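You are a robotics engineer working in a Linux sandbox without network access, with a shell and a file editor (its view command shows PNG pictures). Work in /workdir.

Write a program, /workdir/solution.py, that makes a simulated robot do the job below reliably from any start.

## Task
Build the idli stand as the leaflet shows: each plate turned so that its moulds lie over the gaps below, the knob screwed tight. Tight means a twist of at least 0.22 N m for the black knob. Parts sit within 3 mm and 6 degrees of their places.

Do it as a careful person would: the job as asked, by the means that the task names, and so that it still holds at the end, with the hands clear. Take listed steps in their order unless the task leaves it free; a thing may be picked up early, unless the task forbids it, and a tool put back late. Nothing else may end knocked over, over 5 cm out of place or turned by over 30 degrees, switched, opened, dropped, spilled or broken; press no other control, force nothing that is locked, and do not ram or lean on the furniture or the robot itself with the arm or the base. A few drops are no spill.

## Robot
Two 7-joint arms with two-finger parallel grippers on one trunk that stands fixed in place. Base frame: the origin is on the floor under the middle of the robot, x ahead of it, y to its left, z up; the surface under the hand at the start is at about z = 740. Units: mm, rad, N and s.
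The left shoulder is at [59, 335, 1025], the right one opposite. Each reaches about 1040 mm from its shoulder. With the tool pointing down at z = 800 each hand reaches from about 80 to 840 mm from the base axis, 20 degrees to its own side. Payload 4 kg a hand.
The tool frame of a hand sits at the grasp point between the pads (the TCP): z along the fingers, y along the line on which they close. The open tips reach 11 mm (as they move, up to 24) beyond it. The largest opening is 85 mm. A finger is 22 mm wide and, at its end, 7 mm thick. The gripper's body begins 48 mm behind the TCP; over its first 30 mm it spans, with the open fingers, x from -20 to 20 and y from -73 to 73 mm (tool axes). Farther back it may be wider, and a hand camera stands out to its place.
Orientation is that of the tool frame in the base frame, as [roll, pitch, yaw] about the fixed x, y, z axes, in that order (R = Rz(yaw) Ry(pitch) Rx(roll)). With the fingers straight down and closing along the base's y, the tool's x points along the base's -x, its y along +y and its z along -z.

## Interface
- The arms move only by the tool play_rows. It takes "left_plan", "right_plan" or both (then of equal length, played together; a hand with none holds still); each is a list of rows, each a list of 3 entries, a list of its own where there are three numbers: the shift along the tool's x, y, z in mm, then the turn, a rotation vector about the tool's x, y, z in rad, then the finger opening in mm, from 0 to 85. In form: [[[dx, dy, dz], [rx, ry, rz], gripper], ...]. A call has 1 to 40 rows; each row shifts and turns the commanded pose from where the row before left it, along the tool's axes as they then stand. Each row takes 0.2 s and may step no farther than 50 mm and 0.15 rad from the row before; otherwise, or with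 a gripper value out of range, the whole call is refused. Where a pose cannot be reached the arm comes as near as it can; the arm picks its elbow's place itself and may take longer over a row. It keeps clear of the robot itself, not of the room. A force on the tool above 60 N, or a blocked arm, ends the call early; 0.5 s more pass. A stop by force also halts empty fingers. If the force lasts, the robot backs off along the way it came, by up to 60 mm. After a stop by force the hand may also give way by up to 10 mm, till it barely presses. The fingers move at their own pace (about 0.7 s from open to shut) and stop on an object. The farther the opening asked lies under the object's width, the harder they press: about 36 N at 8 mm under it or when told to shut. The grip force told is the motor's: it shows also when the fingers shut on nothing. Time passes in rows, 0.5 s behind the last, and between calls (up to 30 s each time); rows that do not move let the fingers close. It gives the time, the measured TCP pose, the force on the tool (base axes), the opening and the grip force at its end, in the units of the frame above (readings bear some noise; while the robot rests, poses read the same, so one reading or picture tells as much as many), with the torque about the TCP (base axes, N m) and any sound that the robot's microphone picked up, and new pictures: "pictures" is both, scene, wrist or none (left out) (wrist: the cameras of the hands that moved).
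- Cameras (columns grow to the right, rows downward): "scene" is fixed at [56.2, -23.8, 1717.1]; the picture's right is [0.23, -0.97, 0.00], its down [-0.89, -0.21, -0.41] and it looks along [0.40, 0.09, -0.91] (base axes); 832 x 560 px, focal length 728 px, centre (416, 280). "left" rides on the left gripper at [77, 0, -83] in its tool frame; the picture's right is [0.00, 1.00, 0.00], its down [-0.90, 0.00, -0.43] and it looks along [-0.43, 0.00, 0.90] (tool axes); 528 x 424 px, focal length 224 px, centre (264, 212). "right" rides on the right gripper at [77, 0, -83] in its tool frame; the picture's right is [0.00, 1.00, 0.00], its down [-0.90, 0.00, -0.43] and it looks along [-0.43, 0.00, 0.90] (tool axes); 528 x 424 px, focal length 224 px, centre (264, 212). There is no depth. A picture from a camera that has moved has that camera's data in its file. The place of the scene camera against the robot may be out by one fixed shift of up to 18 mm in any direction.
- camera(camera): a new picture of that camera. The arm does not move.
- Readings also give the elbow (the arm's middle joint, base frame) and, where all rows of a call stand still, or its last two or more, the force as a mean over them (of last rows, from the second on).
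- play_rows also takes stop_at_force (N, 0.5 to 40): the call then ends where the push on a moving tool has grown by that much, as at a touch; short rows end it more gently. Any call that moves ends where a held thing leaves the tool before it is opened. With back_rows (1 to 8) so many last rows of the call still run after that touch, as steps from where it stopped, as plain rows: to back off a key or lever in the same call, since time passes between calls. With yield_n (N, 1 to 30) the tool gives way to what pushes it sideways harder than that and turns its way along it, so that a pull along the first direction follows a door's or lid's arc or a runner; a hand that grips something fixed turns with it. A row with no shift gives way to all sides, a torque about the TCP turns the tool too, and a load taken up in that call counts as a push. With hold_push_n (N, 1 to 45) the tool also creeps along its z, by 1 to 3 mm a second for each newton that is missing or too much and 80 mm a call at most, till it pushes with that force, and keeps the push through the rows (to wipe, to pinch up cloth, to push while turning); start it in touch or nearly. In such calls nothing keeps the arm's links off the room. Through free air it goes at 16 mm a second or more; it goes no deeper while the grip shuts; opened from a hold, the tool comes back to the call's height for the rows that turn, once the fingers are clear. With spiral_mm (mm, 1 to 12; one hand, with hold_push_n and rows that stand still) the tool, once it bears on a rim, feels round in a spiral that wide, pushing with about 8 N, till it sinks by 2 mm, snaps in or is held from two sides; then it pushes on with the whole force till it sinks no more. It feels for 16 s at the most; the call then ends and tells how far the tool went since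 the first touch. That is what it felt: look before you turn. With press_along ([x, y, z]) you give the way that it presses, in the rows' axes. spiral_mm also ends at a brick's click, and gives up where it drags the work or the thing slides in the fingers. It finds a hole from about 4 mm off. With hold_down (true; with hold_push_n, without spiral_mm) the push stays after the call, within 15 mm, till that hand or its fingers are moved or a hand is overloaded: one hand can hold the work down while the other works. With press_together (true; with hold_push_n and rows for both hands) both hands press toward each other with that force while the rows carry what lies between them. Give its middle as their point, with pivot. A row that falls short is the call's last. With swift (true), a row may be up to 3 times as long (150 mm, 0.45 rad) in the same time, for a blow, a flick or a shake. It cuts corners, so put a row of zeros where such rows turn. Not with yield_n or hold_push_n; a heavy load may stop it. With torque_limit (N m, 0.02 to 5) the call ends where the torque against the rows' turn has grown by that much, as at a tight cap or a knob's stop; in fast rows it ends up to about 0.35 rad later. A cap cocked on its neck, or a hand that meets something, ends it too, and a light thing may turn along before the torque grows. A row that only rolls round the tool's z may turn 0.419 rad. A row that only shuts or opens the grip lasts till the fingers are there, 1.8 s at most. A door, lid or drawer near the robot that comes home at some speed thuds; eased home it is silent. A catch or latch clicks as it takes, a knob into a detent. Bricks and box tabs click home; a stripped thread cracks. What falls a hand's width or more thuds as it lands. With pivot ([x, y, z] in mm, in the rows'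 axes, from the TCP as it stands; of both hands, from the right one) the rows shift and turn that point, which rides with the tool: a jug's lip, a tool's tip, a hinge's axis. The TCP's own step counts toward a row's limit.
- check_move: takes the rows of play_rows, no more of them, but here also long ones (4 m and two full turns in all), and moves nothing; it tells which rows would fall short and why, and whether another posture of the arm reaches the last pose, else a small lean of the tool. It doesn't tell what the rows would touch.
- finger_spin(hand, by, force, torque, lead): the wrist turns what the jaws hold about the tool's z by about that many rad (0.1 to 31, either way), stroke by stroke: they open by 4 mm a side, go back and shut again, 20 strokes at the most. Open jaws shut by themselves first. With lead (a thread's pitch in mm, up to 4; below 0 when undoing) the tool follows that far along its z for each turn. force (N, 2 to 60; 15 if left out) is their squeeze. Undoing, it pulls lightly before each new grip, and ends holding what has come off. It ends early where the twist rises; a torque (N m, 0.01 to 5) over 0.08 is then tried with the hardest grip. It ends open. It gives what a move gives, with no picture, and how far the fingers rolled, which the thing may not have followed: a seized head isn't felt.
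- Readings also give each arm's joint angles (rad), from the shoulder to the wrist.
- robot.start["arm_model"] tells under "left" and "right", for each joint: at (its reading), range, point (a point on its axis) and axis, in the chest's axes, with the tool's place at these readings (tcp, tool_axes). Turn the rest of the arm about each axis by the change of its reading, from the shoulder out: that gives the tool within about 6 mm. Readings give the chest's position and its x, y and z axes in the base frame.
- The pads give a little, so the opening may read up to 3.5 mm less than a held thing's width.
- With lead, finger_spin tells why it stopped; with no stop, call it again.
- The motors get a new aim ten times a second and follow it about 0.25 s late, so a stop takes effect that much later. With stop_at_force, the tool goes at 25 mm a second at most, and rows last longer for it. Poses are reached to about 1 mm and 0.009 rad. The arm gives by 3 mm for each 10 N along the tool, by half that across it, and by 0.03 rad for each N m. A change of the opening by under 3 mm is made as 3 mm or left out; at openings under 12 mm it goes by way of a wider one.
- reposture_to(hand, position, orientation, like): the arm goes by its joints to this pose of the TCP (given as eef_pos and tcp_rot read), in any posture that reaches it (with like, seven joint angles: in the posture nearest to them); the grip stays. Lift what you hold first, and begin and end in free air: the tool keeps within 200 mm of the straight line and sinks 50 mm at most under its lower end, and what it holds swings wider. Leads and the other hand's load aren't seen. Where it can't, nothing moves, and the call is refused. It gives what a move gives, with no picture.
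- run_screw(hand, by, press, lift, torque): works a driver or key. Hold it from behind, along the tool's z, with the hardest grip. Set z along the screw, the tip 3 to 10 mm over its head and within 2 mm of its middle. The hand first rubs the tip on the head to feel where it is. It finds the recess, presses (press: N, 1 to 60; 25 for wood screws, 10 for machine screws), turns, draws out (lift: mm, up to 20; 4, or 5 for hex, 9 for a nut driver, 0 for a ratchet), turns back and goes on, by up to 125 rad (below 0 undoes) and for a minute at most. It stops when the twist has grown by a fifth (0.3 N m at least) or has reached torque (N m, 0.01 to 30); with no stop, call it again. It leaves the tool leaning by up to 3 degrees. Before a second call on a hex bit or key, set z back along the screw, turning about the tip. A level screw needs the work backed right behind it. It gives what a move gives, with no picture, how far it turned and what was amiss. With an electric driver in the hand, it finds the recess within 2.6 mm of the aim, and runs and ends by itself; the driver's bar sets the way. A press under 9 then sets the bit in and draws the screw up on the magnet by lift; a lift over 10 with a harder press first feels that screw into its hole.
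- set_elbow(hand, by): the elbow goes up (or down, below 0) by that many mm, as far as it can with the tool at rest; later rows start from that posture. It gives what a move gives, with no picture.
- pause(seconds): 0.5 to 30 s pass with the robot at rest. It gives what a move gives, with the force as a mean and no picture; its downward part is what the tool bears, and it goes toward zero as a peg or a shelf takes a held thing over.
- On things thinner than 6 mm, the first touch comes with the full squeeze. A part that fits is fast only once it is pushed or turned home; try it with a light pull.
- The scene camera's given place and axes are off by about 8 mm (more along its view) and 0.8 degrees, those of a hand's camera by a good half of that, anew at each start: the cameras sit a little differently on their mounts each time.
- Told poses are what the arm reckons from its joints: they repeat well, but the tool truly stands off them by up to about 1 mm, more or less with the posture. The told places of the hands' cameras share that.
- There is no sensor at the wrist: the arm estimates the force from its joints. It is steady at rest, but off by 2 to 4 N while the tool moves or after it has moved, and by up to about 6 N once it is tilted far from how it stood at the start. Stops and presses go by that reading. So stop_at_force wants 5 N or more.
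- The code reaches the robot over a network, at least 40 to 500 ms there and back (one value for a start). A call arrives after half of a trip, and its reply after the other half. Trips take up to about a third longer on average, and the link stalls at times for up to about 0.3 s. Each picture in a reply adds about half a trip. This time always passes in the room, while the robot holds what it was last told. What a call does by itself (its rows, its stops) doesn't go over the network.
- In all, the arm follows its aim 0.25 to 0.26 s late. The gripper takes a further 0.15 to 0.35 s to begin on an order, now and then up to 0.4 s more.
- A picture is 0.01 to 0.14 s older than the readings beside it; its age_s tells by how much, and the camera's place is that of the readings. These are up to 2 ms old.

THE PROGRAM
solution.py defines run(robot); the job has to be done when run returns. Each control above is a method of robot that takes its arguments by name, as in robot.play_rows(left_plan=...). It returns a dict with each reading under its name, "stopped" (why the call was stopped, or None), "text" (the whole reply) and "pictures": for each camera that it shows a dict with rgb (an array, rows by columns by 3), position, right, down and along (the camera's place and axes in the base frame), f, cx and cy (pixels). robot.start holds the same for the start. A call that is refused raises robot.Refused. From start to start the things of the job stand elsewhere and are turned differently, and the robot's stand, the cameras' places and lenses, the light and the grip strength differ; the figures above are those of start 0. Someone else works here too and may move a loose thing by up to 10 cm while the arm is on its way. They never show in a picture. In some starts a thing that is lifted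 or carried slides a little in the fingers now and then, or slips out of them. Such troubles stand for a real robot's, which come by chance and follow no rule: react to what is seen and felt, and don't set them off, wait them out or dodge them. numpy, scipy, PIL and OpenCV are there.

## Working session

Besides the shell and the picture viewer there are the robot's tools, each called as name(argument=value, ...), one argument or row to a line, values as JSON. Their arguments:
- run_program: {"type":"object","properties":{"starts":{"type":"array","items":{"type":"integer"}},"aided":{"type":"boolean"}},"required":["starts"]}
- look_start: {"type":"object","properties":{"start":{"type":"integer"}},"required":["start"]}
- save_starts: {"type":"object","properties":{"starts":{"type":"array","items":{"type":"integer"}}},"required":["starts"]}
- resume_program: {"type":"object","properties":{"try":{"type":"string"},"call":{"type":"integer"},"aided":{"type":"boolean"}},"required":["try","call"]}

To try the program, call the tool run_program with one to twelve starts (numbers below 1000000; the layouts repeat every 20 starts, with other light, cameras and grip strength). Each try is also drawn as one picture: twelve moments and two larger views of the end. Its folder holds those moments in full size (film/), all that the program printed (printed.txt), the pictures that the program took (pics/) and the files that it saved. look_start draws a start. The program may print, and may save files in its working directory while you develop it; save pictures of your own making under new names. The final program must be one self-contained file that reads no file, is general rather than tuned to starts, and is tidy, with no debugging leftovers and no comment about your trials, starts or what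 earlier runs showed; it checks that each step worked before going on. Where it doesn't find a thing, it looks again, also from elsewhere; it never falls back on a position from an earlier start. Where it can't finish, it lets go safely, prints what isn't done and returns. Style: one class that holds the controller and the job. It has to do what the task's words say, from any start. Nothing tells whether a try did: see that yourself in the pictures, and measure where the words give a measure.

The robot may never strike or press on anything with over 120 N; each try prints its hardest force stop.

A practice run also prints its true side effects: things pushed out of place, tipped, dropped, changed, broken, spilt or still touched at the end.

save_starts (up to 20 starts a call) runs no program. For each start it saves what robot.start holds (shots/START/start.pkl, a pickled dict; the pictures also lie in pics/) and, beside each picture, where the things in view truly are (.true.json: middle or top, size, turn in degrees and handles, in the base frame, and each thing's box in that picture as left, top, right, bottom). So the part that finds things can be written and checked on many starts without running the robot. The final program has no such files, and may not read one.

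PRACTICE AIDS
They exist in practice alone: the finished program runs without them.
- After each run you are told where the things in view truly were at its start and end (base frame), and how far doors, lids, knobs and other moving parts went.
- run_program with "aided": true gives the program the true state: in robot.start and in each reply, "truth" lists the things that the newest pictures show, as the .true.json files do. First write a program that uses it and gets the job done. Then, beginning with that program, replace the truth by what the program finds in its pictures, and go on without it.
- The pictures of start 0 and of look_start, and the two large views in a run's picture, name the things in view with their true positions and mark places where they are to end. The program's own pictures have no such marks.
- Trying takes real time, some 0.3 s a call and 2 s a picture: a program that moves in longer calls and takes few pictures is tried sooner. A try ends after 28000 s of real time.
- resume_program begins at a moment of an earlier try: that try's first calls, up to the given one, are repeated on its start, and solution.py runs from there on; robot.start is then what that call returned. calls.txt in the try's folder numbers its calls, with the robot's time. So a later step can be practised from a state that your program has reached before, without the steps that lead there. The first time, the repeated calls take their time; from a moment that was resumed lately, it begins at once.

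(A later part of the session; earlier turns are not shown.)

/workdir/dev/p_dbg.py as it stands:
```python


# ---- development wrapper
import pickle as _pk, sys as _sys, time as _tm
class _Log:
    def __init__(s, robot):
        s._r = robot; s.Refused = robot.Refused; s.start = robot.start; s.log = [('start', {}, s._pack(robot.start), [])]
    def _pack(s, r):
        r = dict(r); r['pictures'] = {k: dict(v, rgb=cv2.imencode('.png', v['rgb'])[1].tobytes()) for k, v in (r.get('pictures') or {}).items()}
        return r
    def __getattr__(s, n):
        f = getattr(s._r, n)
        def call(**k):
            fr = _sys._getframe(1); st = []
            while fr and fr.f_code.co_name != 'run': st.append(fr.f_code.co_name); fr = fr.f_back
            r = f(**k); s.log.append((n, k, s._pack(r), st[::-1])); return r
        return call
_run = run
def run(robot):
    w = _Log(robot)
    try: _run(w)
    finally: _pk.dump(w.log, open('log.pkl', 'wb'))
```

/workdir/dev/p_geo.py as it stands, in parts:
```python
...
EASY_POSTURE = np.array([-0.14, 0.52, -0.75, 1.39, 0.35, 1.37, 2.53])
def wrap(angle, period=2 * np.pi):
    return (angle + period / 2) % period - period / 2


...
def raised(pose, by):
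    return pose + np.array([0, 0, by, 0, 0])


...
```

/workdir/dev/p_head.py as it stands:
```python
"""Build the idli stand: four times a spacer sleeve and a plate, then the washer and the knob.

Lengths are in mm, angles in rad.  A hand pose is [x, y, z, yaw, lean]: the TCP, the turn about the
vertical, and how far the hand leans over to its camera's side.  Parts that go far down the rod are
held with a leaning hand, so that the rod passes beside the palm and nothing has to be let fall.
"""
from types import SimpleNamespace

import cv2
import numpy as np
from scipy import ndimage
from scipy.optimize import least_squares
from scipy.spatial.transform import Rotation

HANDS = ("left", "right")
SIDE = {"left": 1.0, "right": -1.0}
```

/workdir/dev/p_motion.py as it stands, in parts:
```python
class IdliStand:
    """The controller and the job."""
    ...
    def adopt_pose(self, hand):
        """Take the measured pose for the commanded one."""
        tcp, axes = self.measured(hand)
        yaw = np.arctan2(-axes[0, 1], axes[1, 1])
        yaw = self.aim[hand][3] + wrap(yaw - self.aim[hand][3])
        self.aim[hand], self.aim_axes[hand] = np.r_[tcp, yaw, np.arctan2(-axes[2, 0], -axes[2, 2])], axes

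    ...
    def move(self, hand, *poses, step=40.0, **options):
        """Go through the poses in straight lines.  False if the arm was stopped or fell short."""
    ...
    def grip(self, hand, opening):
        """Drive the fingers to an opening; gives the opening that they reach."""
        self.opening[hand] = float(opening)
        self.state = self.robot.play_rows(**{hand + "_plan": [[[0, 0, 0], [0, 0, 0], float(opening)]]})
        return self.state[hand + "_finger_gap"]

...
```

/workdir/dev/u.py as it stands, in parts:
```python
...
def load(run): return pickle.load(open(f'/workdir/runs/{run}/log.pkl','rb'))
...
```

```bash
cd /workdir/dev; tail -32 ../runs/006_start0/calls.txt | cut -c1-160; tail -12 ../runs/006_start0/printed.txt | cut -c1-900; python -c "
from u import *
out=[]
for s in range(1,7):
    L=load(f'007_start{s}')
    for i,(n,k,r,fr) in enumerate(L):
        if n=='play_rows' and fr[-1]=='grip':
            h='left' if 'left_plan' in k else 'right'
            if k[h+'_plan'][0][2]==0 and 19<r[h+'_finger_gap']<23:
                p=np.array(r[h+'_eef_pos']); R=Rot.from_euler('xyz',r[h+'_tcp_rot']).as_matrix(); yaw=np.degrees(np.arctan2(-R[0,1],R[1,1]))
                f=lambda r:min([t for t in r['truth'] if t['name']=='idli plate'],key=lambda t:np.linalg.norm(np.array(t['centre'])-p))['yaw']
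                out.append(((f(L[i-1][2])-yaw)%90,(f(r)-yaw)%90,r[h+'_finger_gap'],r[h+'_grasp_force']))
for o in sorted(out): print(np.round(o,1))
"
```

```text
205 235.1 s camera
206 236.7 s play_rows
207 237.5 s play_rows
208 238.7 s play_rows
209 238.9 s camera
210 240.9 s play_rows
211 241.1 s camera
212 242.6 s play_rows
213 242.8 s camera
214 245.5 s play_rows
215 245.6 s camera
216 245.9 s camera
217 246.8 s play_rows
218 249.3 s play_rows
219 249.5 s camera
220 249.7 s camera
221 316.3 s finger_spin
222 316.5 s camera
223 316.7 s camera
224 378.5 s finger_spin
225 378.6 s camera
226 378.8 s camera
227 440.5 s finger_spin
228 440.6 s camera
229 440.9 s camera
230 503.1 s finger_spin
231 503.3 s camera
232 503.5 s camera
233 504.9 s play_rows
234 506.0 s play_rows
235 506.2 s camera
236 506.5 s camera
lift right 242.6 aim [362.0, -89.0, 805.33, -1.7, 0.0] at [362.7, -88.7, 804.4] F [-0.5, 2.4, -2.8] T [-0.42, -0.11, -0.09] gap 33.5 35.7 []
over right 245.5 aim [508.5, -12.5, 970.33, -1.8, 0.0] at [509.1, -11.4, 968.0] F [1.1, 2.6, -0.8] T [-0.48, 0.1, -0.16] gap 33.5 35.4 []
tip right 246.8 aim [508.5, -12.5, 946.33, -1.8, 0.0] at [508.8, -11.3, 945.3] F [1.1, 3.1, 0.9] T [-0.51, 0.24, 0.02] gap 33.5 35.9 []
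knob on -8.0 right 249.3 aim [509.9, -10.8, 934.3, -1.8, 0.0] at [509.9, -10.8, 934.3] F [2.0, 4.9, -0.2] T [-0.43, -0.02, 0.04] gap 33.5 35.8 ["stopped in row 9 (right hand): the force on the tool changed by as much as was asked; the commanded pose now lies on the row's line, as far along as the tool got"]
spin right 316.3 aim [501.1, -13.2, 933.1, 0.47, -0.01] at [501.1, -13.2, 933.1] F [1.3, 2.6, -0.1] T [-0.49, 0.04, 0.06] gap 48.4 0.1 ['fingers rolled: 16.581', 'strokes: 6']
[('idli stand foot', [501.0, -14.0, 823.0], -131.0, 0), ('spacer sleeve', [501.0, -15.0, 832.0], 70.0, 0), ('idli plate', [501.0, -14.0, 808.0], 54.0, 0), ('spacer sleeve', [502.0, -14.0, 797.0], 36.0, 0), ('idli plate', [501.0, -15.0, 877.0], -134.0, 0), ('spacer sleeve', [501.0, -15.0, 763.0], 108.0, 0), ('idli plate', [500.0, -14.0, 774.0], 7.0, 0), ('spacer sleeve', [501.0, -14.0, 866.0], -119.0, 0), ('idli plate', [501.0, -15.0, 842.0], 97.0, 0), ('red washer', [501.0, -14.0, 892.0], -40.0, 0), ('black knob', [501.0, -14.0, 913.0], -67.0, 0)]
spin right 378.5 aim [499.9, -14.2, 932.3, 0.47, -0.01] at [499.9, -14.2, 932.3] F [1.7, 1.5, -0.8] T [-0.23, 0.14, 0.06] gap 48.9 0.1 ['fingers rolled: 12.566', 'strokes: 5']
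[('idli stand foot', [501.0, -15.0, 823.0], -132.0, 0), ('spacer sleeve', [500.0, -15.0, 832.0], 68.0, 0), ('idli plate', [501.0, -15.0, 808.0], 53.0, 0), ('spacer sleeve', [501.0, -15.0, 797.0], 35.0, 0), ('idli plate', [500.0, -15.0, 877.0], -135.0, 0), ('spacer sleeve', [501.0, -15.0, 763.0], 106.0, 0), ('idli plate', [500.0, -15.0, 774.0], 6.0, 0), ('spacer sleeve', [500.0, -15.0, 866.0], -120.0, 0), ('idli plate', [500.0, -15.0, 842.0], 96.0, 0), ('red washer', [500.0, -15.0, 892.0], -41.0, 0), ('black knob', [501.0, -15.0, 911.0], -67.0, 0)]
spin right 440.5 aim [499.5, -15.4, 931.1, 0.47, -0.01] at [499.5, -15.4, 931.1] F [1.8, 1.3, -2.3] T [-0.23, 0.28, -0.02] gap 48.9 0.1 ['fingers rolled: 12.566', 'strokes: 5']
[('idli stand foot', [500.0, -16.0, 823.0], 39.0, 0), ('spacer sleeve', [501.0, -16.0, 831.0], -121.0, 0), ('idli plate', [501.0, -16.0, 808.0], -136.0, 0), ('spacer sleeve', [500.0, -16.0, 797.0], -154.0, 0), ('idli plate', [501.0, -16.0, 876.0], 35.0, 0), ('spacer sleeve', [500.0, -16.0, 763.0], -82.0, 0), ('idli plate', [501.0, -16.0, 774.0], 177.0, 0), ('spacer sleeve', [501.0, -16.0, 866.0], 51.0, 0), ('idli plate', [501.0, -16.0, 842.0], -93.0, 0), ('red washer', [501.0, -16.0, 891.0], 129.0, 0), ('black knob', [500.0, -16.0, 909.0], -68.0, 0)]
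spin right 503.1 aim [499.6, -15.3, 932.0, 0.48, -0.01] at [499.6, -15.3, 932.0] F [0.8, 1.8, -0.7] T [-0.31, 0.11, 0.09] gap 48.9 0.1 ['fingers rolled: 12.566', 'strokes: 5']
[('idli stand foot', [501.0, -15.0, 823.0], 49.0, 0), ('spacer sleeve', [502.0, -15.0, 831.0], -112.0, 0), ('idli plate', [501.0, -16.0, 808.0], -127.0, 0), ('spacer sleeve', [501.0, -16.0, 797.0], -145.0, 0), ('idli plate', [502.0, -15.0, 876.0], 44.0, 0), ('spacer sleeve', [501.0, -15.0, 763.0], -73.0, 0), ('idli plate', [502.0, -15.0, 774.0], -173.0, 0), ('spacer sleeve', [502.0, -15.0, 866.0], 60.0, 0), ('idli plate', [501.0, -15.0, 842.0], -84.0, 0), ('red washer', [502.0, -15.0, 891.0], 138.0, 0), ('black knob', [501.0, -15.0, 909.0], -67.0, 0)]
[ 2.6  2.6 22.1 33.8]
[ 5.2  5.2 22.  25.6]
[ 6.1  6.1 21.8 32.1]
[10.9 10.9 21.8 33.6]
[12.9 12.9 21.3 21.8]
[13.9 13.9 21.1 32.1]
[20.5 21.5 20.4 22.3]
[20.9 21.9 20.5 35. ]
[21.  21.  20.5 34.9]
[21.3 21.3 20.4 34. ]
[27.9 23.9 20.5 31.9]
[32.9 32.9 21.8 22.2]
[44.5 44.5 22.  25.8]
[46.8 46.8 22.  35. ]
[49.8 49.8 22.  25.6]
[52.  52.  21.6 22. ]
[54.6 54.6 21.8 33.5]
[59.9 59.9 21.1 21.6]
[63.3 66.3 20.4 21.4]
[70.9 68.9 20.5 31.8]
[74.6 74.6 21.1 25.8]
[75.3 75.3 21.1 22.1]
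[77.  77.  21.3 22. ]
[89.3 89.3 22.  34.6]
```

```bash
cd /workdir/dev; cat > t3.py <<'EOF'

    def arm_model(self, hand):
        return None

    def say(self, tag):
        t = self.state; hand = 'right'
        tr = {x['name']: x for x in t.get('truth', [])}
        k, f = tr.get('black knob'), tr.get('idli stand foot')
        print(tag, t['clock'], 'at', t[hand+'_eef_pos'], round(wrap(t[hand+'_tcp_rot'][2]+np.pi), 3), 'F', t[hand+'_ft_force'], 'T', t[hand+'_ft_torque'], 'gap', t[hand+'_finger_gap'],
              k and (k['centre'], k['yaw']), f and (f['centre'], f['yaw']), t.get('heard'),
              [l[:160] for l in t['text'].split('\n') if not l.startswith(('left_', 'right_', 'chest', 'clock', 'left joints', 'right joints'))])

    def test(self):
        hand = 'right'
        self.opening[hand] = 50
        self.state = self.robot.play_rows(right_plan=[[[0, 0, 0], [0, 0, 0], 50]], pictures='scene')
        done = 0
        for stroke in range(8):
            tr = {x['name']: x for x in self.state['truth']}
            k = tr['black knob']
            y0 = 0.3+wrap(np.radians(k['yaw'])-0.3+np.pi/8*(stroke % 2 == 9), np.pi/4)
            P = np.array([k['centre'][0], k['centre'][1], k['centre'][2]+21, y0, 0])
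            self.move(hand, P); self.grip(hand, 0); self.say('shut')
            for part in range(3):
                rows = [[[0, 0, 0], [0, 0, np.pi/4/8], 0]]*8
                self.state = self.robot.play_rows(right_plan=rows, hold_push_n=20, torque_limit=0.45); self.say('turn')
                if self.state['stopped']: break
            if self.state['stopped']:
                self.state = self.robot.pause(seconds=1); self.say('pause')
                done += 1
            self.adopt_pose(hand)
            self.grip(hand, 50); self.say('open')
            if done == 2: break
        self.move(hand, raised(self.aim[hand], 60)); self.say('end')


def run(robot):
    IdliStand(robot).test()
EOF
cat p_head.py p_geo.py p_motion.py t3.py p_dbg.py > ../solution.py
```

```text
(no output)
```

resume_program(
  try="006_start0",
  call=224,
  aided=true,
)

```text
start 0: the program ran to its end; ended at 456 s after 49 calls; force stops 1, the hardest at 60 N; side effects: none; picture: runs/008_start0/film.png
truly, at the start (base frame, mm): idli stand foot middle [509.0, -12.0, 823.0], turned -93.0 degrees; spacer sleeve middle [341.0, -10.0, 751.0], turned 113.0 degrees; idli plate middle [333.0, 221.0, 752.0], turned 105.0 degrees; spacer sleeve middle [354.0, 79.0, 751.0], turned 94.0 degrees; idli plate middle [316.0, -232.0, 752.0], turned -91.0 degrees; spacer sleeve middle [410.0, 94.0, 751.0], turned -153.0 degrees; idli plate middle [550.0, 231.0, 752.0], turned 74.0 degrees; spacer sleeve middle [243.0, 7.0, 751.0], turned -111.0 degrees; idli plate middle [532.0, -213.0, 752.0], turned 132.0 degrees; red washer middle [386.0, 7.0, 742.0], turned -23.0 degrees; black knob middle [362.0, -89.0, 755.0], turned 169.0 degrees; chilli chutney middle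 [480.0, -431.0, 757.0], turned -65.0 degrees; samosa middle [400.0, -430.0, 757.0], turned 21.0 degrees; leaflet middle [787.0, 8.0, 873.0], turned -96.0 degrees; steel tray middle [395.0, -470.0, 745.0], turned 90.0 degrees; samosa middle [315.0, -431.0, 757.0], turned 7.0 degrees
truly, at the end (base frame, mm): idli stand foot middle [506.0, -24.0, 823.0], turned -135.0 degrees; spacer sleeve middle [505.0, -24.0, 832.0], turned 66.0 degrees; idli plate middle [506.0, -24.0, 808.0], turned 51.0 degrees; spacer sleeve middle [506.0, -24.0, 797.0], turned 33.0 degrees; idli plate middle [506.0, -24.0, 877.0], turned -137.0 degrees; spacer sleeve middle [506.0, -24.0, 763.0], turned 104.0 degrees; idli plate middle [505.0, -24.0, 774.0], turned 4.0 degrees; idli plate middle [506.0, -24.0, 842.0], turned 94.0 degrees; red washer middle [506.0, -24.0, 892.0], turned -43.0 degrees; black knob middle [506.0, -24.0, 910.0], turned -55.0 degrees; spice tin lid middle [465.0, 490.0, 756.0], turned 90.0 degrees; leaflet middle [787.0, 8.0, 873.0], turned -96.0 degrees; fennel cup middle [290.0, 490.0, 761.0], turned 170.0 degrees; turmeric cup middle [298.0, 582.0, 761.0], turned 130.0 degrees; chilli chutney middle [480.0, -431.0, 757.0], turned -65.0 degrees
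gap 33.5 ([506.0, -23.0, 910.0], -9.0) ([506.0, -23.0, 824.0], -135.0) None ['right hand out of reach, approached as far as the arm can: row 1 (row 1: joint 6, 7 at its end (1 is at the shoulder); short by 0.0 mm and 0.105 rad)', 'stops so far: 1, the hardest at 60 N']
turn 443.2 at [505.0, -23.5, 914.7] -0.189 F [1.5, 8.9, 10.5] T [-0.41, -0.25, -0.01] gap 33.5 ([505.0, -24.0, 910.0], -9.0) ([506.0, -24.0, 824.0], -135.0) None ['right hand out of reach, approached as far as the arm can: row 1 (row 1: joint 6, 7 at its end (1 is at the shoulder); short by 0.0 mm and 0.087 rad)', 'stops so far: 1, the hardest at 60 N']
open 445.3 at [505.2, -22.9, 914.0] -0.189 F [-0.9, 2.3, 0.4] T [-0.38, -0.15, 0.08] gap 50.4 ([506.0, -24.0, 910.0], -9.0) ([506.0, -24.0, 823.0], -135.0) None ['stops so far: 1, the hardest at 60 N']
shut 449.3 at [504.5, -24.3, 924.8] 0.627 F [-1.9, 3.9, -2.2] T [-0.32, -0.26, -0.06] gap 33.3 ([506.0, -24.0, 910.0], -9.0) ([506.0, -24.0, 824.0], -135.0) None ['stops so far: 1, the hardest at 60 N']
turn 451.6 at [504.4, -23.0, 924.5] -0.161 F [-2.2, 4.8, 17.4] T [-0.12, 0.11, 0.06] gap 33.3 ([506.0, -24.0, 910.0], -54.0) ([506.0, -24.0, 823.0], -135.0) None ['stops so far: 1, the hardest at 60 N']
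turn 452.4 at [504.4, -23.1, 924.4] -0.186 F [-2.4, 3.8, 18.5] T [0.0, 0.08, 0.02] gap 33.3 ([506.0, -24.0, 910.0], -55.0) ([506.0, -24.0, 823.0], -135.0) None ['right hand out of reach, approached as far as the arm can: row 1 (row 1: joint 6, 7 at its end (1 is at the shoulder); short by 0.0 mm and 0.07 rad)', 'stops so far: 1, the hardest at 60 N']
turn 453.3 at [504.3, -23.3, 924.3] -0.186 F [1.1, 7.0, 17.7] T [-0.09, 0.08, -0.02] gap 33.3 ([506.0, -24.0, 910.0], -55.0) ([506.0, -24.0, 823.0], -135.0) None ['right hand out of reach, approached as far as the arm can: row 1 (row 1: joint 6, 7 at its end (1 is at the shoulder); short by 0.0 mm and 0.105 rad)', 'stops so far: 1, the hardest at 60 N']
open 455.0 at [504.3, -23.3, 924.4] -0.186 F [1.3, 0.9, -1.0] T [-0.14, 0.07, 0.02] gap 49.7 ([506.0, -24.0, 910.0], -55.0) ([506.0, -24.0, 823.0], -135.0) None ['stops so far: 1, the hardest at 60 N']
end 455.8 at [504.3, -23.2, 924.4] -0.186 F [1.2, 1.0, -0.9] T [-0.15, 0.05, 0.01] gap 49.7 ([506.0, -24.0, 910.0], -55.0) ([506.0, -24.0, 823.0], -135.0) None ['right hand out of reach, approached as far as the arm can: row 1 (row 1: joint 6, 7 at its end (1 is at the shoulder); short by 18.0 mm and 0.017 rad)', 'stops so far: 1, the hardest at 60 N']
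```

```bash
cd /workdir/dev; cut -c1-330 ../runs/008_start0/printed.txt | head -24; python -c "
from u import *
L=load('008_start0')
print(L[0][2].keys()); print(L[0][2]['text'])
print([ (k,v) for k,v in L[1][2]['truth'][-1].items()])
for t in L[1][2]['truth']:
    if t['name']=='black knob': print(t)
"
```

```text
shut 382.2 at [500.4, -14.5, 932.1] 0.405 F [-0.8, 3.0, -1.7] T [-0.24, -0.1, 0.06] gap 34.1 ([501.0, -15.0, 911.0], -67.0) ([501.0, -15.0, 824.0], -132.0) None []
turn 384.3 at [502.9, -16.0, 923.3] -0.138 F [1.8, 2.2, 2.3] T [-0.5, 0.12, 0.08] gap 33.5 ([502.0, -17.0, 911.0], -98.0) ([502.0, -17.0, 824.0], -133.0) None ['right hand out of reach, approached as far as the arm can: row 6 (row 6: joint 6, 7 at its end (1 is at the shoulder); short by 0.0 mm and 0.017 rad)', 'stops so far: 1,
pause 385.9 at [502.9, -15.8, 923.3] -0.138 F [1.8, 0.7, 2.3] T [-0.48, 0.04, 0.06] gap 33.5 ([502.0, -17.0, 911.0], -98.0) ([502.0, -17.0, 824.0], -133.0) None ['stops so far: 1, the hardest at 60 N']
open 387.4 at [503.0, -16.0, 924.2] -0.137 F [0.5, 2.0, 1.1] T [-0.39, -0.03, -0.02] gap 50.4 ([502.0, -17.0, 911.0], -97.0) ([502.0, -17.0, 823.0], -133.0) None ['stops so far: 1, the hardest at 60 N']
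shut 391.2 at [501.5, -16.1, 932.9] 0.669 F [-0.7, 5.2, 0.4] T [-0.54, -0.15, 0.04] gap 33.5 ([502.0, -17.0, 911.0], -97.0) ([502.0, -17.0, 824.0], -133.0) None ['stops so far: 1, the hardest at 60 N']
turn 393.4 at [501.4, -15.8, 932.6] -0.117 F [-2.9, 4.4, 19.9] T [-0.49, 0.11, 0.05] gap 33.5 ([502.0, -17.0, 911.0], -142.0) ([502.0, -17.0, 823.0], -133.0) None ['stops so far: 1, the hardest at 60 N']
turn 394.3 at [501.7, -16.0, 931.7] -0.163 F [-2.2, 3.9, 17.8] T [-0.24, 0.19, -0.03] gap 33.5 ([502.0, -17.0, 911.0], -145.0) ([502.0, -17.0, 823.0], -133.0) None ['right hand out of reach, approached as far as the arm can: row 1 (row 1: joint 6, 7 at its end (1 is at the shoulder); short by 0.0 mm and 0.052 rad)', 'stops so fa
turn 395.1 at [501.4, -16.2, 931.6] -0.168 F [0.5, 6.5, 17.5] T [-0.45, 0.0, 0.02] gap 33.5 ([502.0, -17.0, 911.0], -145.0) ([502.0, -17.0, 823.0], -133.0) None ['right hand out of reach, approached as far as the arm can: row 1 (row 1: joint 6, 7 at its end (1 is at the shoulder); short by 0.0 mm and 0.087 rad)', 'stops so far: 
open 396.8 at [501.5, -16.2, 931.6] -0.168 F [0.0, 1.6, -0.7] T [-0.36, -0.07, 0.01] gap 49.9 ([502.0, -17.0, 911.0], -145.0) ([502.0, -17.0, 823.0], -133.0) None ['stops so far: 1, the hardest at 60 N']
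shut 400.8 at [501.8, -16.7, 921.6] 0.608 F [0.9, 3.6, -0.7] T [-0.25, 0.36, 0.07] gap 33.5 ([502.0, -17.0, 911.0], -145.0) ([502.0, -17.0, 823.0], -133.0) None ['stops so far: 1, the hardest at 60 N']
turn 403.1 at [502.3, -16.4, 919.0] -0.159 F [-0.7, 5.2, 12.8] T [-0.55, -0.17, 0.12] gap 33.5 ([502.0, -17.0, 910.0], 172.0) ([502.0, -17.0, 823.0], -133.0) None ['right hand out of reach, approached as far as the arm can: row 8 (row 8: joint 6, 7 at its end (1 is at the shoulder); short by 0.0 mm and 0.017 rad)', 'stops so far
turn 404.0 at [502.2, -16.5, 918.9] -0.159 F [-0.3, 5.4, 13.5] T [-0.51, -0.14, 0.1] gap 33.5 ([502.0, -17.0, 910.0], 172.0) ([502.0, -17.0, 823.0], -133.0) None ['right hand out of reach, approached as far as the arm can: row 1 (row 1: joint 6, 7 at its end (1 is at the shoulder); short by 0.0 mm and 0.105 rad)', 'stops so far:
turn 404.8 at [502.2, -16.5, 918.9] -0.159 F [-0.3, 5.4, 13.4] T [-0.52, -0.14, 0.09] gap 33.5 ([502.0, -17.0, 910.0], 172.0) ([502.0, -17.0, 823.0], -133.0) None ['right hand out of reach, approached as far as the arm can: row 1 (row 1: joint 6, 7 at its end (1 is at the shoulder); short by 0.0 mm and 0.105 rad)', 'stops so far
open 406.7 at [502.2, -16.5, 918.9] -0.159 F [-0.6, 2.9, 0.4] T [-0.53, -0.16, 0.1] gap 50.4 ([502.0, -17.0, 910.0], 172.0) ([502.0, -17.0, 823.0], -133.0) None ['stops so far: 1, the hardest at 60 N']
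shut 410.5 at [500.7, -17.9, 922.7] 0.641 F [-2.5, 5.2, -2.1] T [-0.49, -0.13, 0.02] gap 33.3 ([502.0, -18.0, 910.0], 172.0) ([502.0, -18.0, 823.0], -133.0) None ['stops so far: 1, the hardest at 60 N']
turn 412.7 at [501.1, -16.3, 922.4] -0.146 F [-4.2, 3.5, 21.3] T [-0.24, 0.12, 0.03] gap 33.3 ([503.0, -18.0, 910.0], 127.0) ([503.0, -17.0, 823.0], -134.0) None ['stops so far: 1, the hardest at 60 N']
turn 413.6 at [500.9, -16.4, 922.1] -0.171 F [-1.1, 4.2, 18.7] T [0.04, 0.0, 0.07] gap 33.3 ([503.0, -18.0, 910.0], 125.0) ([503.0, -18.0, 823.0], -134.0) None ['right hand out of reach, approached as far as the arm can: row 1 (row 1: joint 6, 7 at its end (1 is at the shoulder); short by 0.0 mm and 0.07 rad)', 'stops so far: 1,
turn 414.4 at [500.9, -16.5, 922.1] -0.171 F [-0.5, 6.1, 18.0] T [0.01, 0.02, 0.02] gap 33.3 ([503.0, -18.0, 910.0], 125.0) ([503.0, -18.0, 823.0], -134.0) None ['right hand out of reach, approached as far as the arm can: row 1 (row 1: joint 6, 7 at its end (1 is at the shoulder); short by 0.0 mm and 0.087 rad)', 'stops so far: 
open 416.1 at [500.9, -16.4, 922.1] -0.171 F [0.5, 0.2, -1.6] T [-0.01, 0.05, 0.01] gap 49.7 ([503.0, -18.0, 910.0], 125.0) ([503.0, -18.0, 823.0], -134.0) None ['stops so far: 1, the hardest at 60 N']
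shut 419.9 at [502.7, -19.3, 919.0] 0.604 F [-1.4, 4.9, -0.1] T [-0.2, -0.08, 0.01] gap 33.5 ([504.0, -19.0, 910.0], 125.0) ([504.0, -19.0, 823.0], -134.0) None ['stops so far: 1, the hardest at 60 N']
turn 422.2 at [503.4, -18.5, 913.5] -0.166 F [1.4, 7.5, 11.8] T [-0.79, 0.0, -0.04] gap 33.3 ([504.0, -20.0, 910.0], 82.0) ([504.0, -19.0, 824.0], -134.0) None ['right hand out of reach, approached as far as the arm can: row 8 (row 8: joint 6, 7 at its end (1 is at the shoulder); short by 0.0 mm and 0.017 rad)', 'stops so far: 1
turn 423.0 at [503.3, -18.7, 913.4] -0.166 F [1.9, 8.6, 10.6] T [-0.48, -0.06, 0.0] gap 33.3 ([504.0, -20.0, 910.0], 82.0) ([504.0, -19.0, 824.0], -134.0) None ['right hand out of reach, approached as far as the arm can: row 1 (row 1: joint 6, 7 at its end (1 is at the shoulder); short by 0.0 mm and 0.087 rad)', 'stops so far: 1
turn 423.9 at [503.3, -18.7, 913.4] -0.166 F [1.8, 8.5, 10.6] T [-0.48, -0.05, -0.01] gap 33.3 ([504.0, -20.0, 910.0], 82.0) ([504.0, -19.0, 824.0], -134.0) None ['right hand out of reach, approached as far as the arm can: row 1 (row 1: joint 6, 7 at its end (1 is at the shoulder); short by 0.0 mm and 0.105 rad)', 'stops so far:
open 425.5 at [503.3, -18.9, 913.2] -0.166 F [0.3, 2.0, -0.9] T [-0.41, 0.03, -0.01] gap 50.4 ([504.0, -20.0, 910.0], 82.0) ([504.0, -20.0, 823.0], -134.0) None ['stops so far: 1, the hardest at 60 N']
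dict_keys(['stopped', 'text', 'clock', 'left_eef_pos', 'left_tcp_rot', 'left_ft_force', 'left_mean force', 'left_ft_torque', 'left_finger_gap', 'left_grasp_force', 'left_joint angles', 'left_elbow', 'right_eef_pos', 'right_tcp_rot', 'right_ft_force', 'right_mean force', 'right_ft_torque', 'right_finger_gap', 'right_grasp_force', 'right_joint angles', 'right_elbow', 'chest position', 'chest axes', 'fingers rolled', 'strokes', 'truth', 'pictures', 'arm_model'])
clock: 378.5
left_eef_pos: [467.8, 336.6, 999.9]
left_tcp_rot: [-3.136, 0.199, 2.74]
left_ft_force: [-1.1, -0.1, 1.2]
left_mean force: [-1.15, -0.07, 1.2]
left_ft_torque: [0.05, 0.05, -0.1]
left_finger_gap: 38.0
left_grasp_force: 0.1
left_joint angles: [-1.065, 0.658, -1.571, 1.824, 0.724, 1.178, 2.866]
left_elbow: [172.1, 556.0, 1362.1]
right_eef_pos: [499.9, -14.3, 932.1]
right_tcp_rot: [-3.136, -0.007, -2.672]
right_ft_force: [1.7, 1.5, -0.8]
right_mean force: [1.62, 1.3, -0.55]
right_ft_torque: [-0.23, 0.14, 0.06]
right_finger_gap: 48.9
right_grasp_force: 0.0
right_joint angles: [0.965, 0.696, 0.63, 1.333, -0.403, 1.248, -2.99]
right_elbow: [220.9, -110.1, 1345.0]
chest position: [-0.1, 0.1, 1024.7]
chest axes: [[1.0, 0.0, 0.0], [0.0, 1.0, 0.0], [0.0, 0.0, 1.0]]
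fingers rolled: 12.566
strokes: 5
[('name', 'turmeric cup'), ('centre', [298.0, 582.0, 761.0]), ('size', [52.0, 52.0, 42.0]), ('yaw', 130.0), ('tilt', 0), ('foot_top_z', [740.0, 782.0])]
{'name': 'black knob', 'centre': [501.0, -15.0, 911.0], 'size': [34.0, 34.0, 31.0], 'yaw': -67.0, 'tilt': 0, 'foot_top_z': [895.0, 926.0]}
```

```bash
cd /workdir/dev; cat > t3.py <<'EOF'

    def say(self, tag):
        t = self.state; hand = 'right'
        tr = {x['name']: x for x in t.get('truth', [])}
        k, f = tr.get('black knob'), tr.get('idli stand foot')
        print(tag, t['clock'], t[hand+'_eef_pos'], round(np.degrees(wrap(t[hand+'_tcp_rot'][2]+np.pi)), 1), 'Fz', t[hand+'_ft_force'][2], 'Tz', t[hand+'_ft_torque'][2], 'gap', t[hand+'_finger_gap'],
              k and (k['centre'], k['yaw']), f and f['yaw'], t.get('heard'), (t['stopped'] or '')[:90], 'OUT' if 'out of reach' in t['text'] else '')

    def test(self):
        hand = 'right'
        self.opening[hand] = 50
        self.move(hand, raised(self.aim[hand], 80))
        self.state = self.robot.reposture_to(hand=hand, position=[500, -15, 1010], orientation=[np.pi, 0, np.pi-0.3], like=EASY_POSTURE.tolist()); self.adopt_pose(hand)
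        print(self.state['text'])
        self.state = self.robot.play_rows(right_plan=[[[0, 0, 0], [0, 0, 0], 50]], pictures='wrist')
        push = [0, 0, 2, 2, 2, 4, 4, 6]; done = 0
        for stroke in range(8):
            tr = {x['name']: x for x in self.state['truth']}
            k = tr['black knob']
            y0 = -0.5+wrap(np.radians(k['yaw'])+0.5, np.pi/4)
            P = np.array([k['centre'][0], k['centre'][1], k['centre'][2]+21, y0, 0])
            self.move(hand, P); self.grip(hand, 0); self.say('shut')
            P[2] -= push[stroke]
            self.move(hand, P); self.say('push %d' % push[stroke])
            n = 4 if stroke < 3 else 12
            for part in range(n):
                P[3] -= np.pi/n
                ok = self.move(hand, P.copy(), torque_limit=0.4); self.say('turn')
                if not ok: break
            if not ok:
                self.state = self.robot.pause(seconds=1); self.say('pause')
                done += 1
            self.grip(hand, 50); self.say('open')
            if done == 2: break
        self.move(hand, raised(self.aim[hand], 60)); self.say('end')


def run(robot):
    IdliStand(robot).test()
EOF
cat p_head.py p_geo.py p_motion.py t3.py p_dbg.py > ../solution.py
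```

```text
(no output)
```

resume_program(
  try="006_start0",
  call=224,
  aided=true,
)

```text
start 0: the program ran to its end; ended at 574 s after 108 calls; force stops 0; side effects: none; picture: runs/009_start0/film.png
truly, at the start (base frame, mm): idli stand foot middle [509.0, -12.0, 823.0], turned -93.0 degrees; spacer sleeve middle [341.0, -10.0, 751.0], turned 113.0 degrees; idli plate middle [333.0, 221.0, 752.0], turned 105.0 degrees; spacer sleeve middle [354.0, 79.0, 751.0], turned 94.0 degrees; idli plate middle [316.0, -232.0, 752.0], turned -91.0 degrees; spacer sleeve middle [410.0, 94.0, 751.0], turned -153.0 degrees; idli plate middle [550.0, 231.0, 752.0], turned 74.0 degrees; spacer sleeve middle [243.0, 7.0, 751.0], turned -111.0 degrees; idli plate middle [532.0, -213.0, 752.0], turned 132.0 degrees; red washer middle [386.0, 7.0, 742.0], turned -23.0 degrees; black knob middle [362.0, -89.0, 755.0], turned 169.0 degrees; chilli chutney middle [480.0, -431.0, 757.0], turned -65.0 degrees; samosa middle [400.0, -430.0, 757.0], turned 21.0 degrees; leaflet middle [787.0, 8.0, 873.0], turned -96.0 degrees; steel tray middle [395.0, -470.0, 745.0], turned 90.0 degrees; samosa middle [315.0, -431.0, 757.0], turned 7.0 degrees
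truly, at the end (base frame, mm): idli stand foot middle [521.0, -24.0, 823.0], turned 74.0 degrees; idli plate middle [521.0, -24.0, 808.0], turned -102.0 degrees; idli plate middle [522.0, -24.0, 876.0], turned 67.0 degrees; idli plate middle [522.0, -24.0, 774.0], turned -148.0 degrees; idli plate middle [521.0, -24.0, 842.0], turned -61.0 degrees; red washer middle [522.0, -24.0, 891.0], turned 160.0 degrees; black knob middle [521.0, -24.0, 909.0], turned -59.0 degrees; spice tin lid middle [465.0, 490.0, 756.0], turned 90.0 degrees; leaflet middle [787.0, 8.0, 873.0], turned -96.0 degrees; fennel cup middle [290.0, 490.0, 761.0], turned 170.0 degrees; turmeric cup middle [298.0, 582.0, 761.0], turned 130.0 degrees
 909.0], -152.0) -23.0 None  
turn 539.2 [517.0, -22.1, 931.9] -122.9 Fz 1.9 Tz 0.22 gap 33.5 ([518.0, -22.0, 909.0], -167.0) -38.0 None  
turn 540.5 [516.9, -22.4, 931.9] -137.9 Fz 4.3 Tz 0.13 gap 33.5 ([518.0, -22.0, 909.0], 178.0) -53.0 None  
turn 541.7 [517.0, -22.3, 931.8] -152.6 Fz 6.0 Tz 0.22 gap 33.5 ([518.0, -23.0, 909.0], 163.0) -67.0 None  
turn 543.0 [517.1, -22.4, 931.8] -168.1 Fz 4.2 Tz 0.16 gap 33.5 ([519.0, -23.0, 909.0], 148.0) -82.0 None  
turn 544.2 [517.6, -22.2, 931.6] 177.5 Fz 4.6 Tz 0.15 gap 33.5 ([519.0, -23.0, 909.0], 134.0) -97.0 None  
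turn 545.5 [517.2, -22.6, 931.6] 162.4 Fz 6.3 Tz 0.18 gap 33.5 ([519.0, -24.0, 909.0], 119.0) -111.0 None  
open 547.1 [517.1, -22.7, 931.4] 162.4 Fz 0.6 Tz -0.02 gap 49.9 ([519.0, -24.0, 909.0], 119.0) -111.0 None  
shut 554.9 [519.4, -23.4, 933.8] -16.0 Fz 0.0 Tz 0.07 gap 33.5 ([519.0, -24.0, 909.0], 119.0) -111.0 None  
push 6 555.8 [519.4, -23.4, 933.8] -16.0 Fz 9.7 Tz 0.07 gap 33.5 ([519.0, -24.0, 909.0], 119.0) -111.0 None  
turn 557.5 [520.2, -22.6, 933.7] -30.5 Fz 8.0 Tz 0.24 gap 33.5 ([520.0, -23.0, 909.0], 104.0) -125.0 None  
turn 558.7 [520.4, -22.1, 933.5] -45.6 Fz 8.7 Tz 0.28 gap 33.5 ([520.0, -22.0, 909.0], 89.0) -140.0 None  
turn 559.9 [519.9, -22.1, 933.3] -60.7 Fz 6.7 Tz 0.18 gap 33.5 ([520.0, -22.0, 909.0], 75.0) -154.0 None  
turn 561.2 [520.2, -22.3, 933.2] -75.7 Fz 6.3 Tz 0.33 gap 33.5 ([520.0, -22.0, 909.0], 60.0) -169.0 None  
turn 562.4 [520.3, -22.7, 932.9] -90.8 Fz 8.2 Tz 0.28 gap 33.5 ([520.0, -22.0, 909.0], 45.0) 177.0 None  
turn 563.7 [520.1, -23.2, 932.8] -105.8 Fz 5.8 Tz 0.21 gap 33.5 ([521.0, -23.0, 909.0], 30.0) 162.0 None  
turn 564.9 [520.3, -23.0, 932.6] -120.7 Fz 7.2 Tz 0.38 gap 33.5 ([521.0, -23.0, 909.0], 15.0) 147.0 None  
turn 566.2 [520.4, -23.1, 932.5] -135.6 Fz 7.6 Tz 0.3 gap 33.5 ([521.0, -23.0, 909.0], 0.0) 133.0 None  
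turn 567.4 [520.1, -23.0, 932.3] -150.7 Fz 6.9 Tz 0.27 gap 33.5 ([522.0, -23.0, 909.0], -15.0) 118.0 None  
turn 568.7 [519.8, -22.6, 932.2] -165.8 Fz 5.0 Tz 0.25 gap 33.5 ([521.0, -23.0, 909.0], -30.0) 104.0 None  
turn 569.9 [519.9, -22.3, 932.0] 179.4 Fz 7.1 Tz 0.29 gap 33.5 ([521.0, -23.0, 909.0], -44.0) 89.0 None  
turn 571.1 [520.1, -22.8, 931.9] 164.3 Fz 6.3 Tz 0.38 gap 33.5 ([521.0, -24.0, 909.0], -59.0) 74.0 None  
open 572.8 [520.1, -22.9, 932.0] 164.3 Fz -0.3 Tz 0.12 gap 49.9 ([521.0, -24.0, 909.0], -59.0) 74.0 None  
end 574.0 [519.3, -24.2, 988.1] 163.9 Fz -2.6 Tz 0.06 gap 49.9 ([521.0, -24.0, 909.0], -59.0) 74.0 None
```

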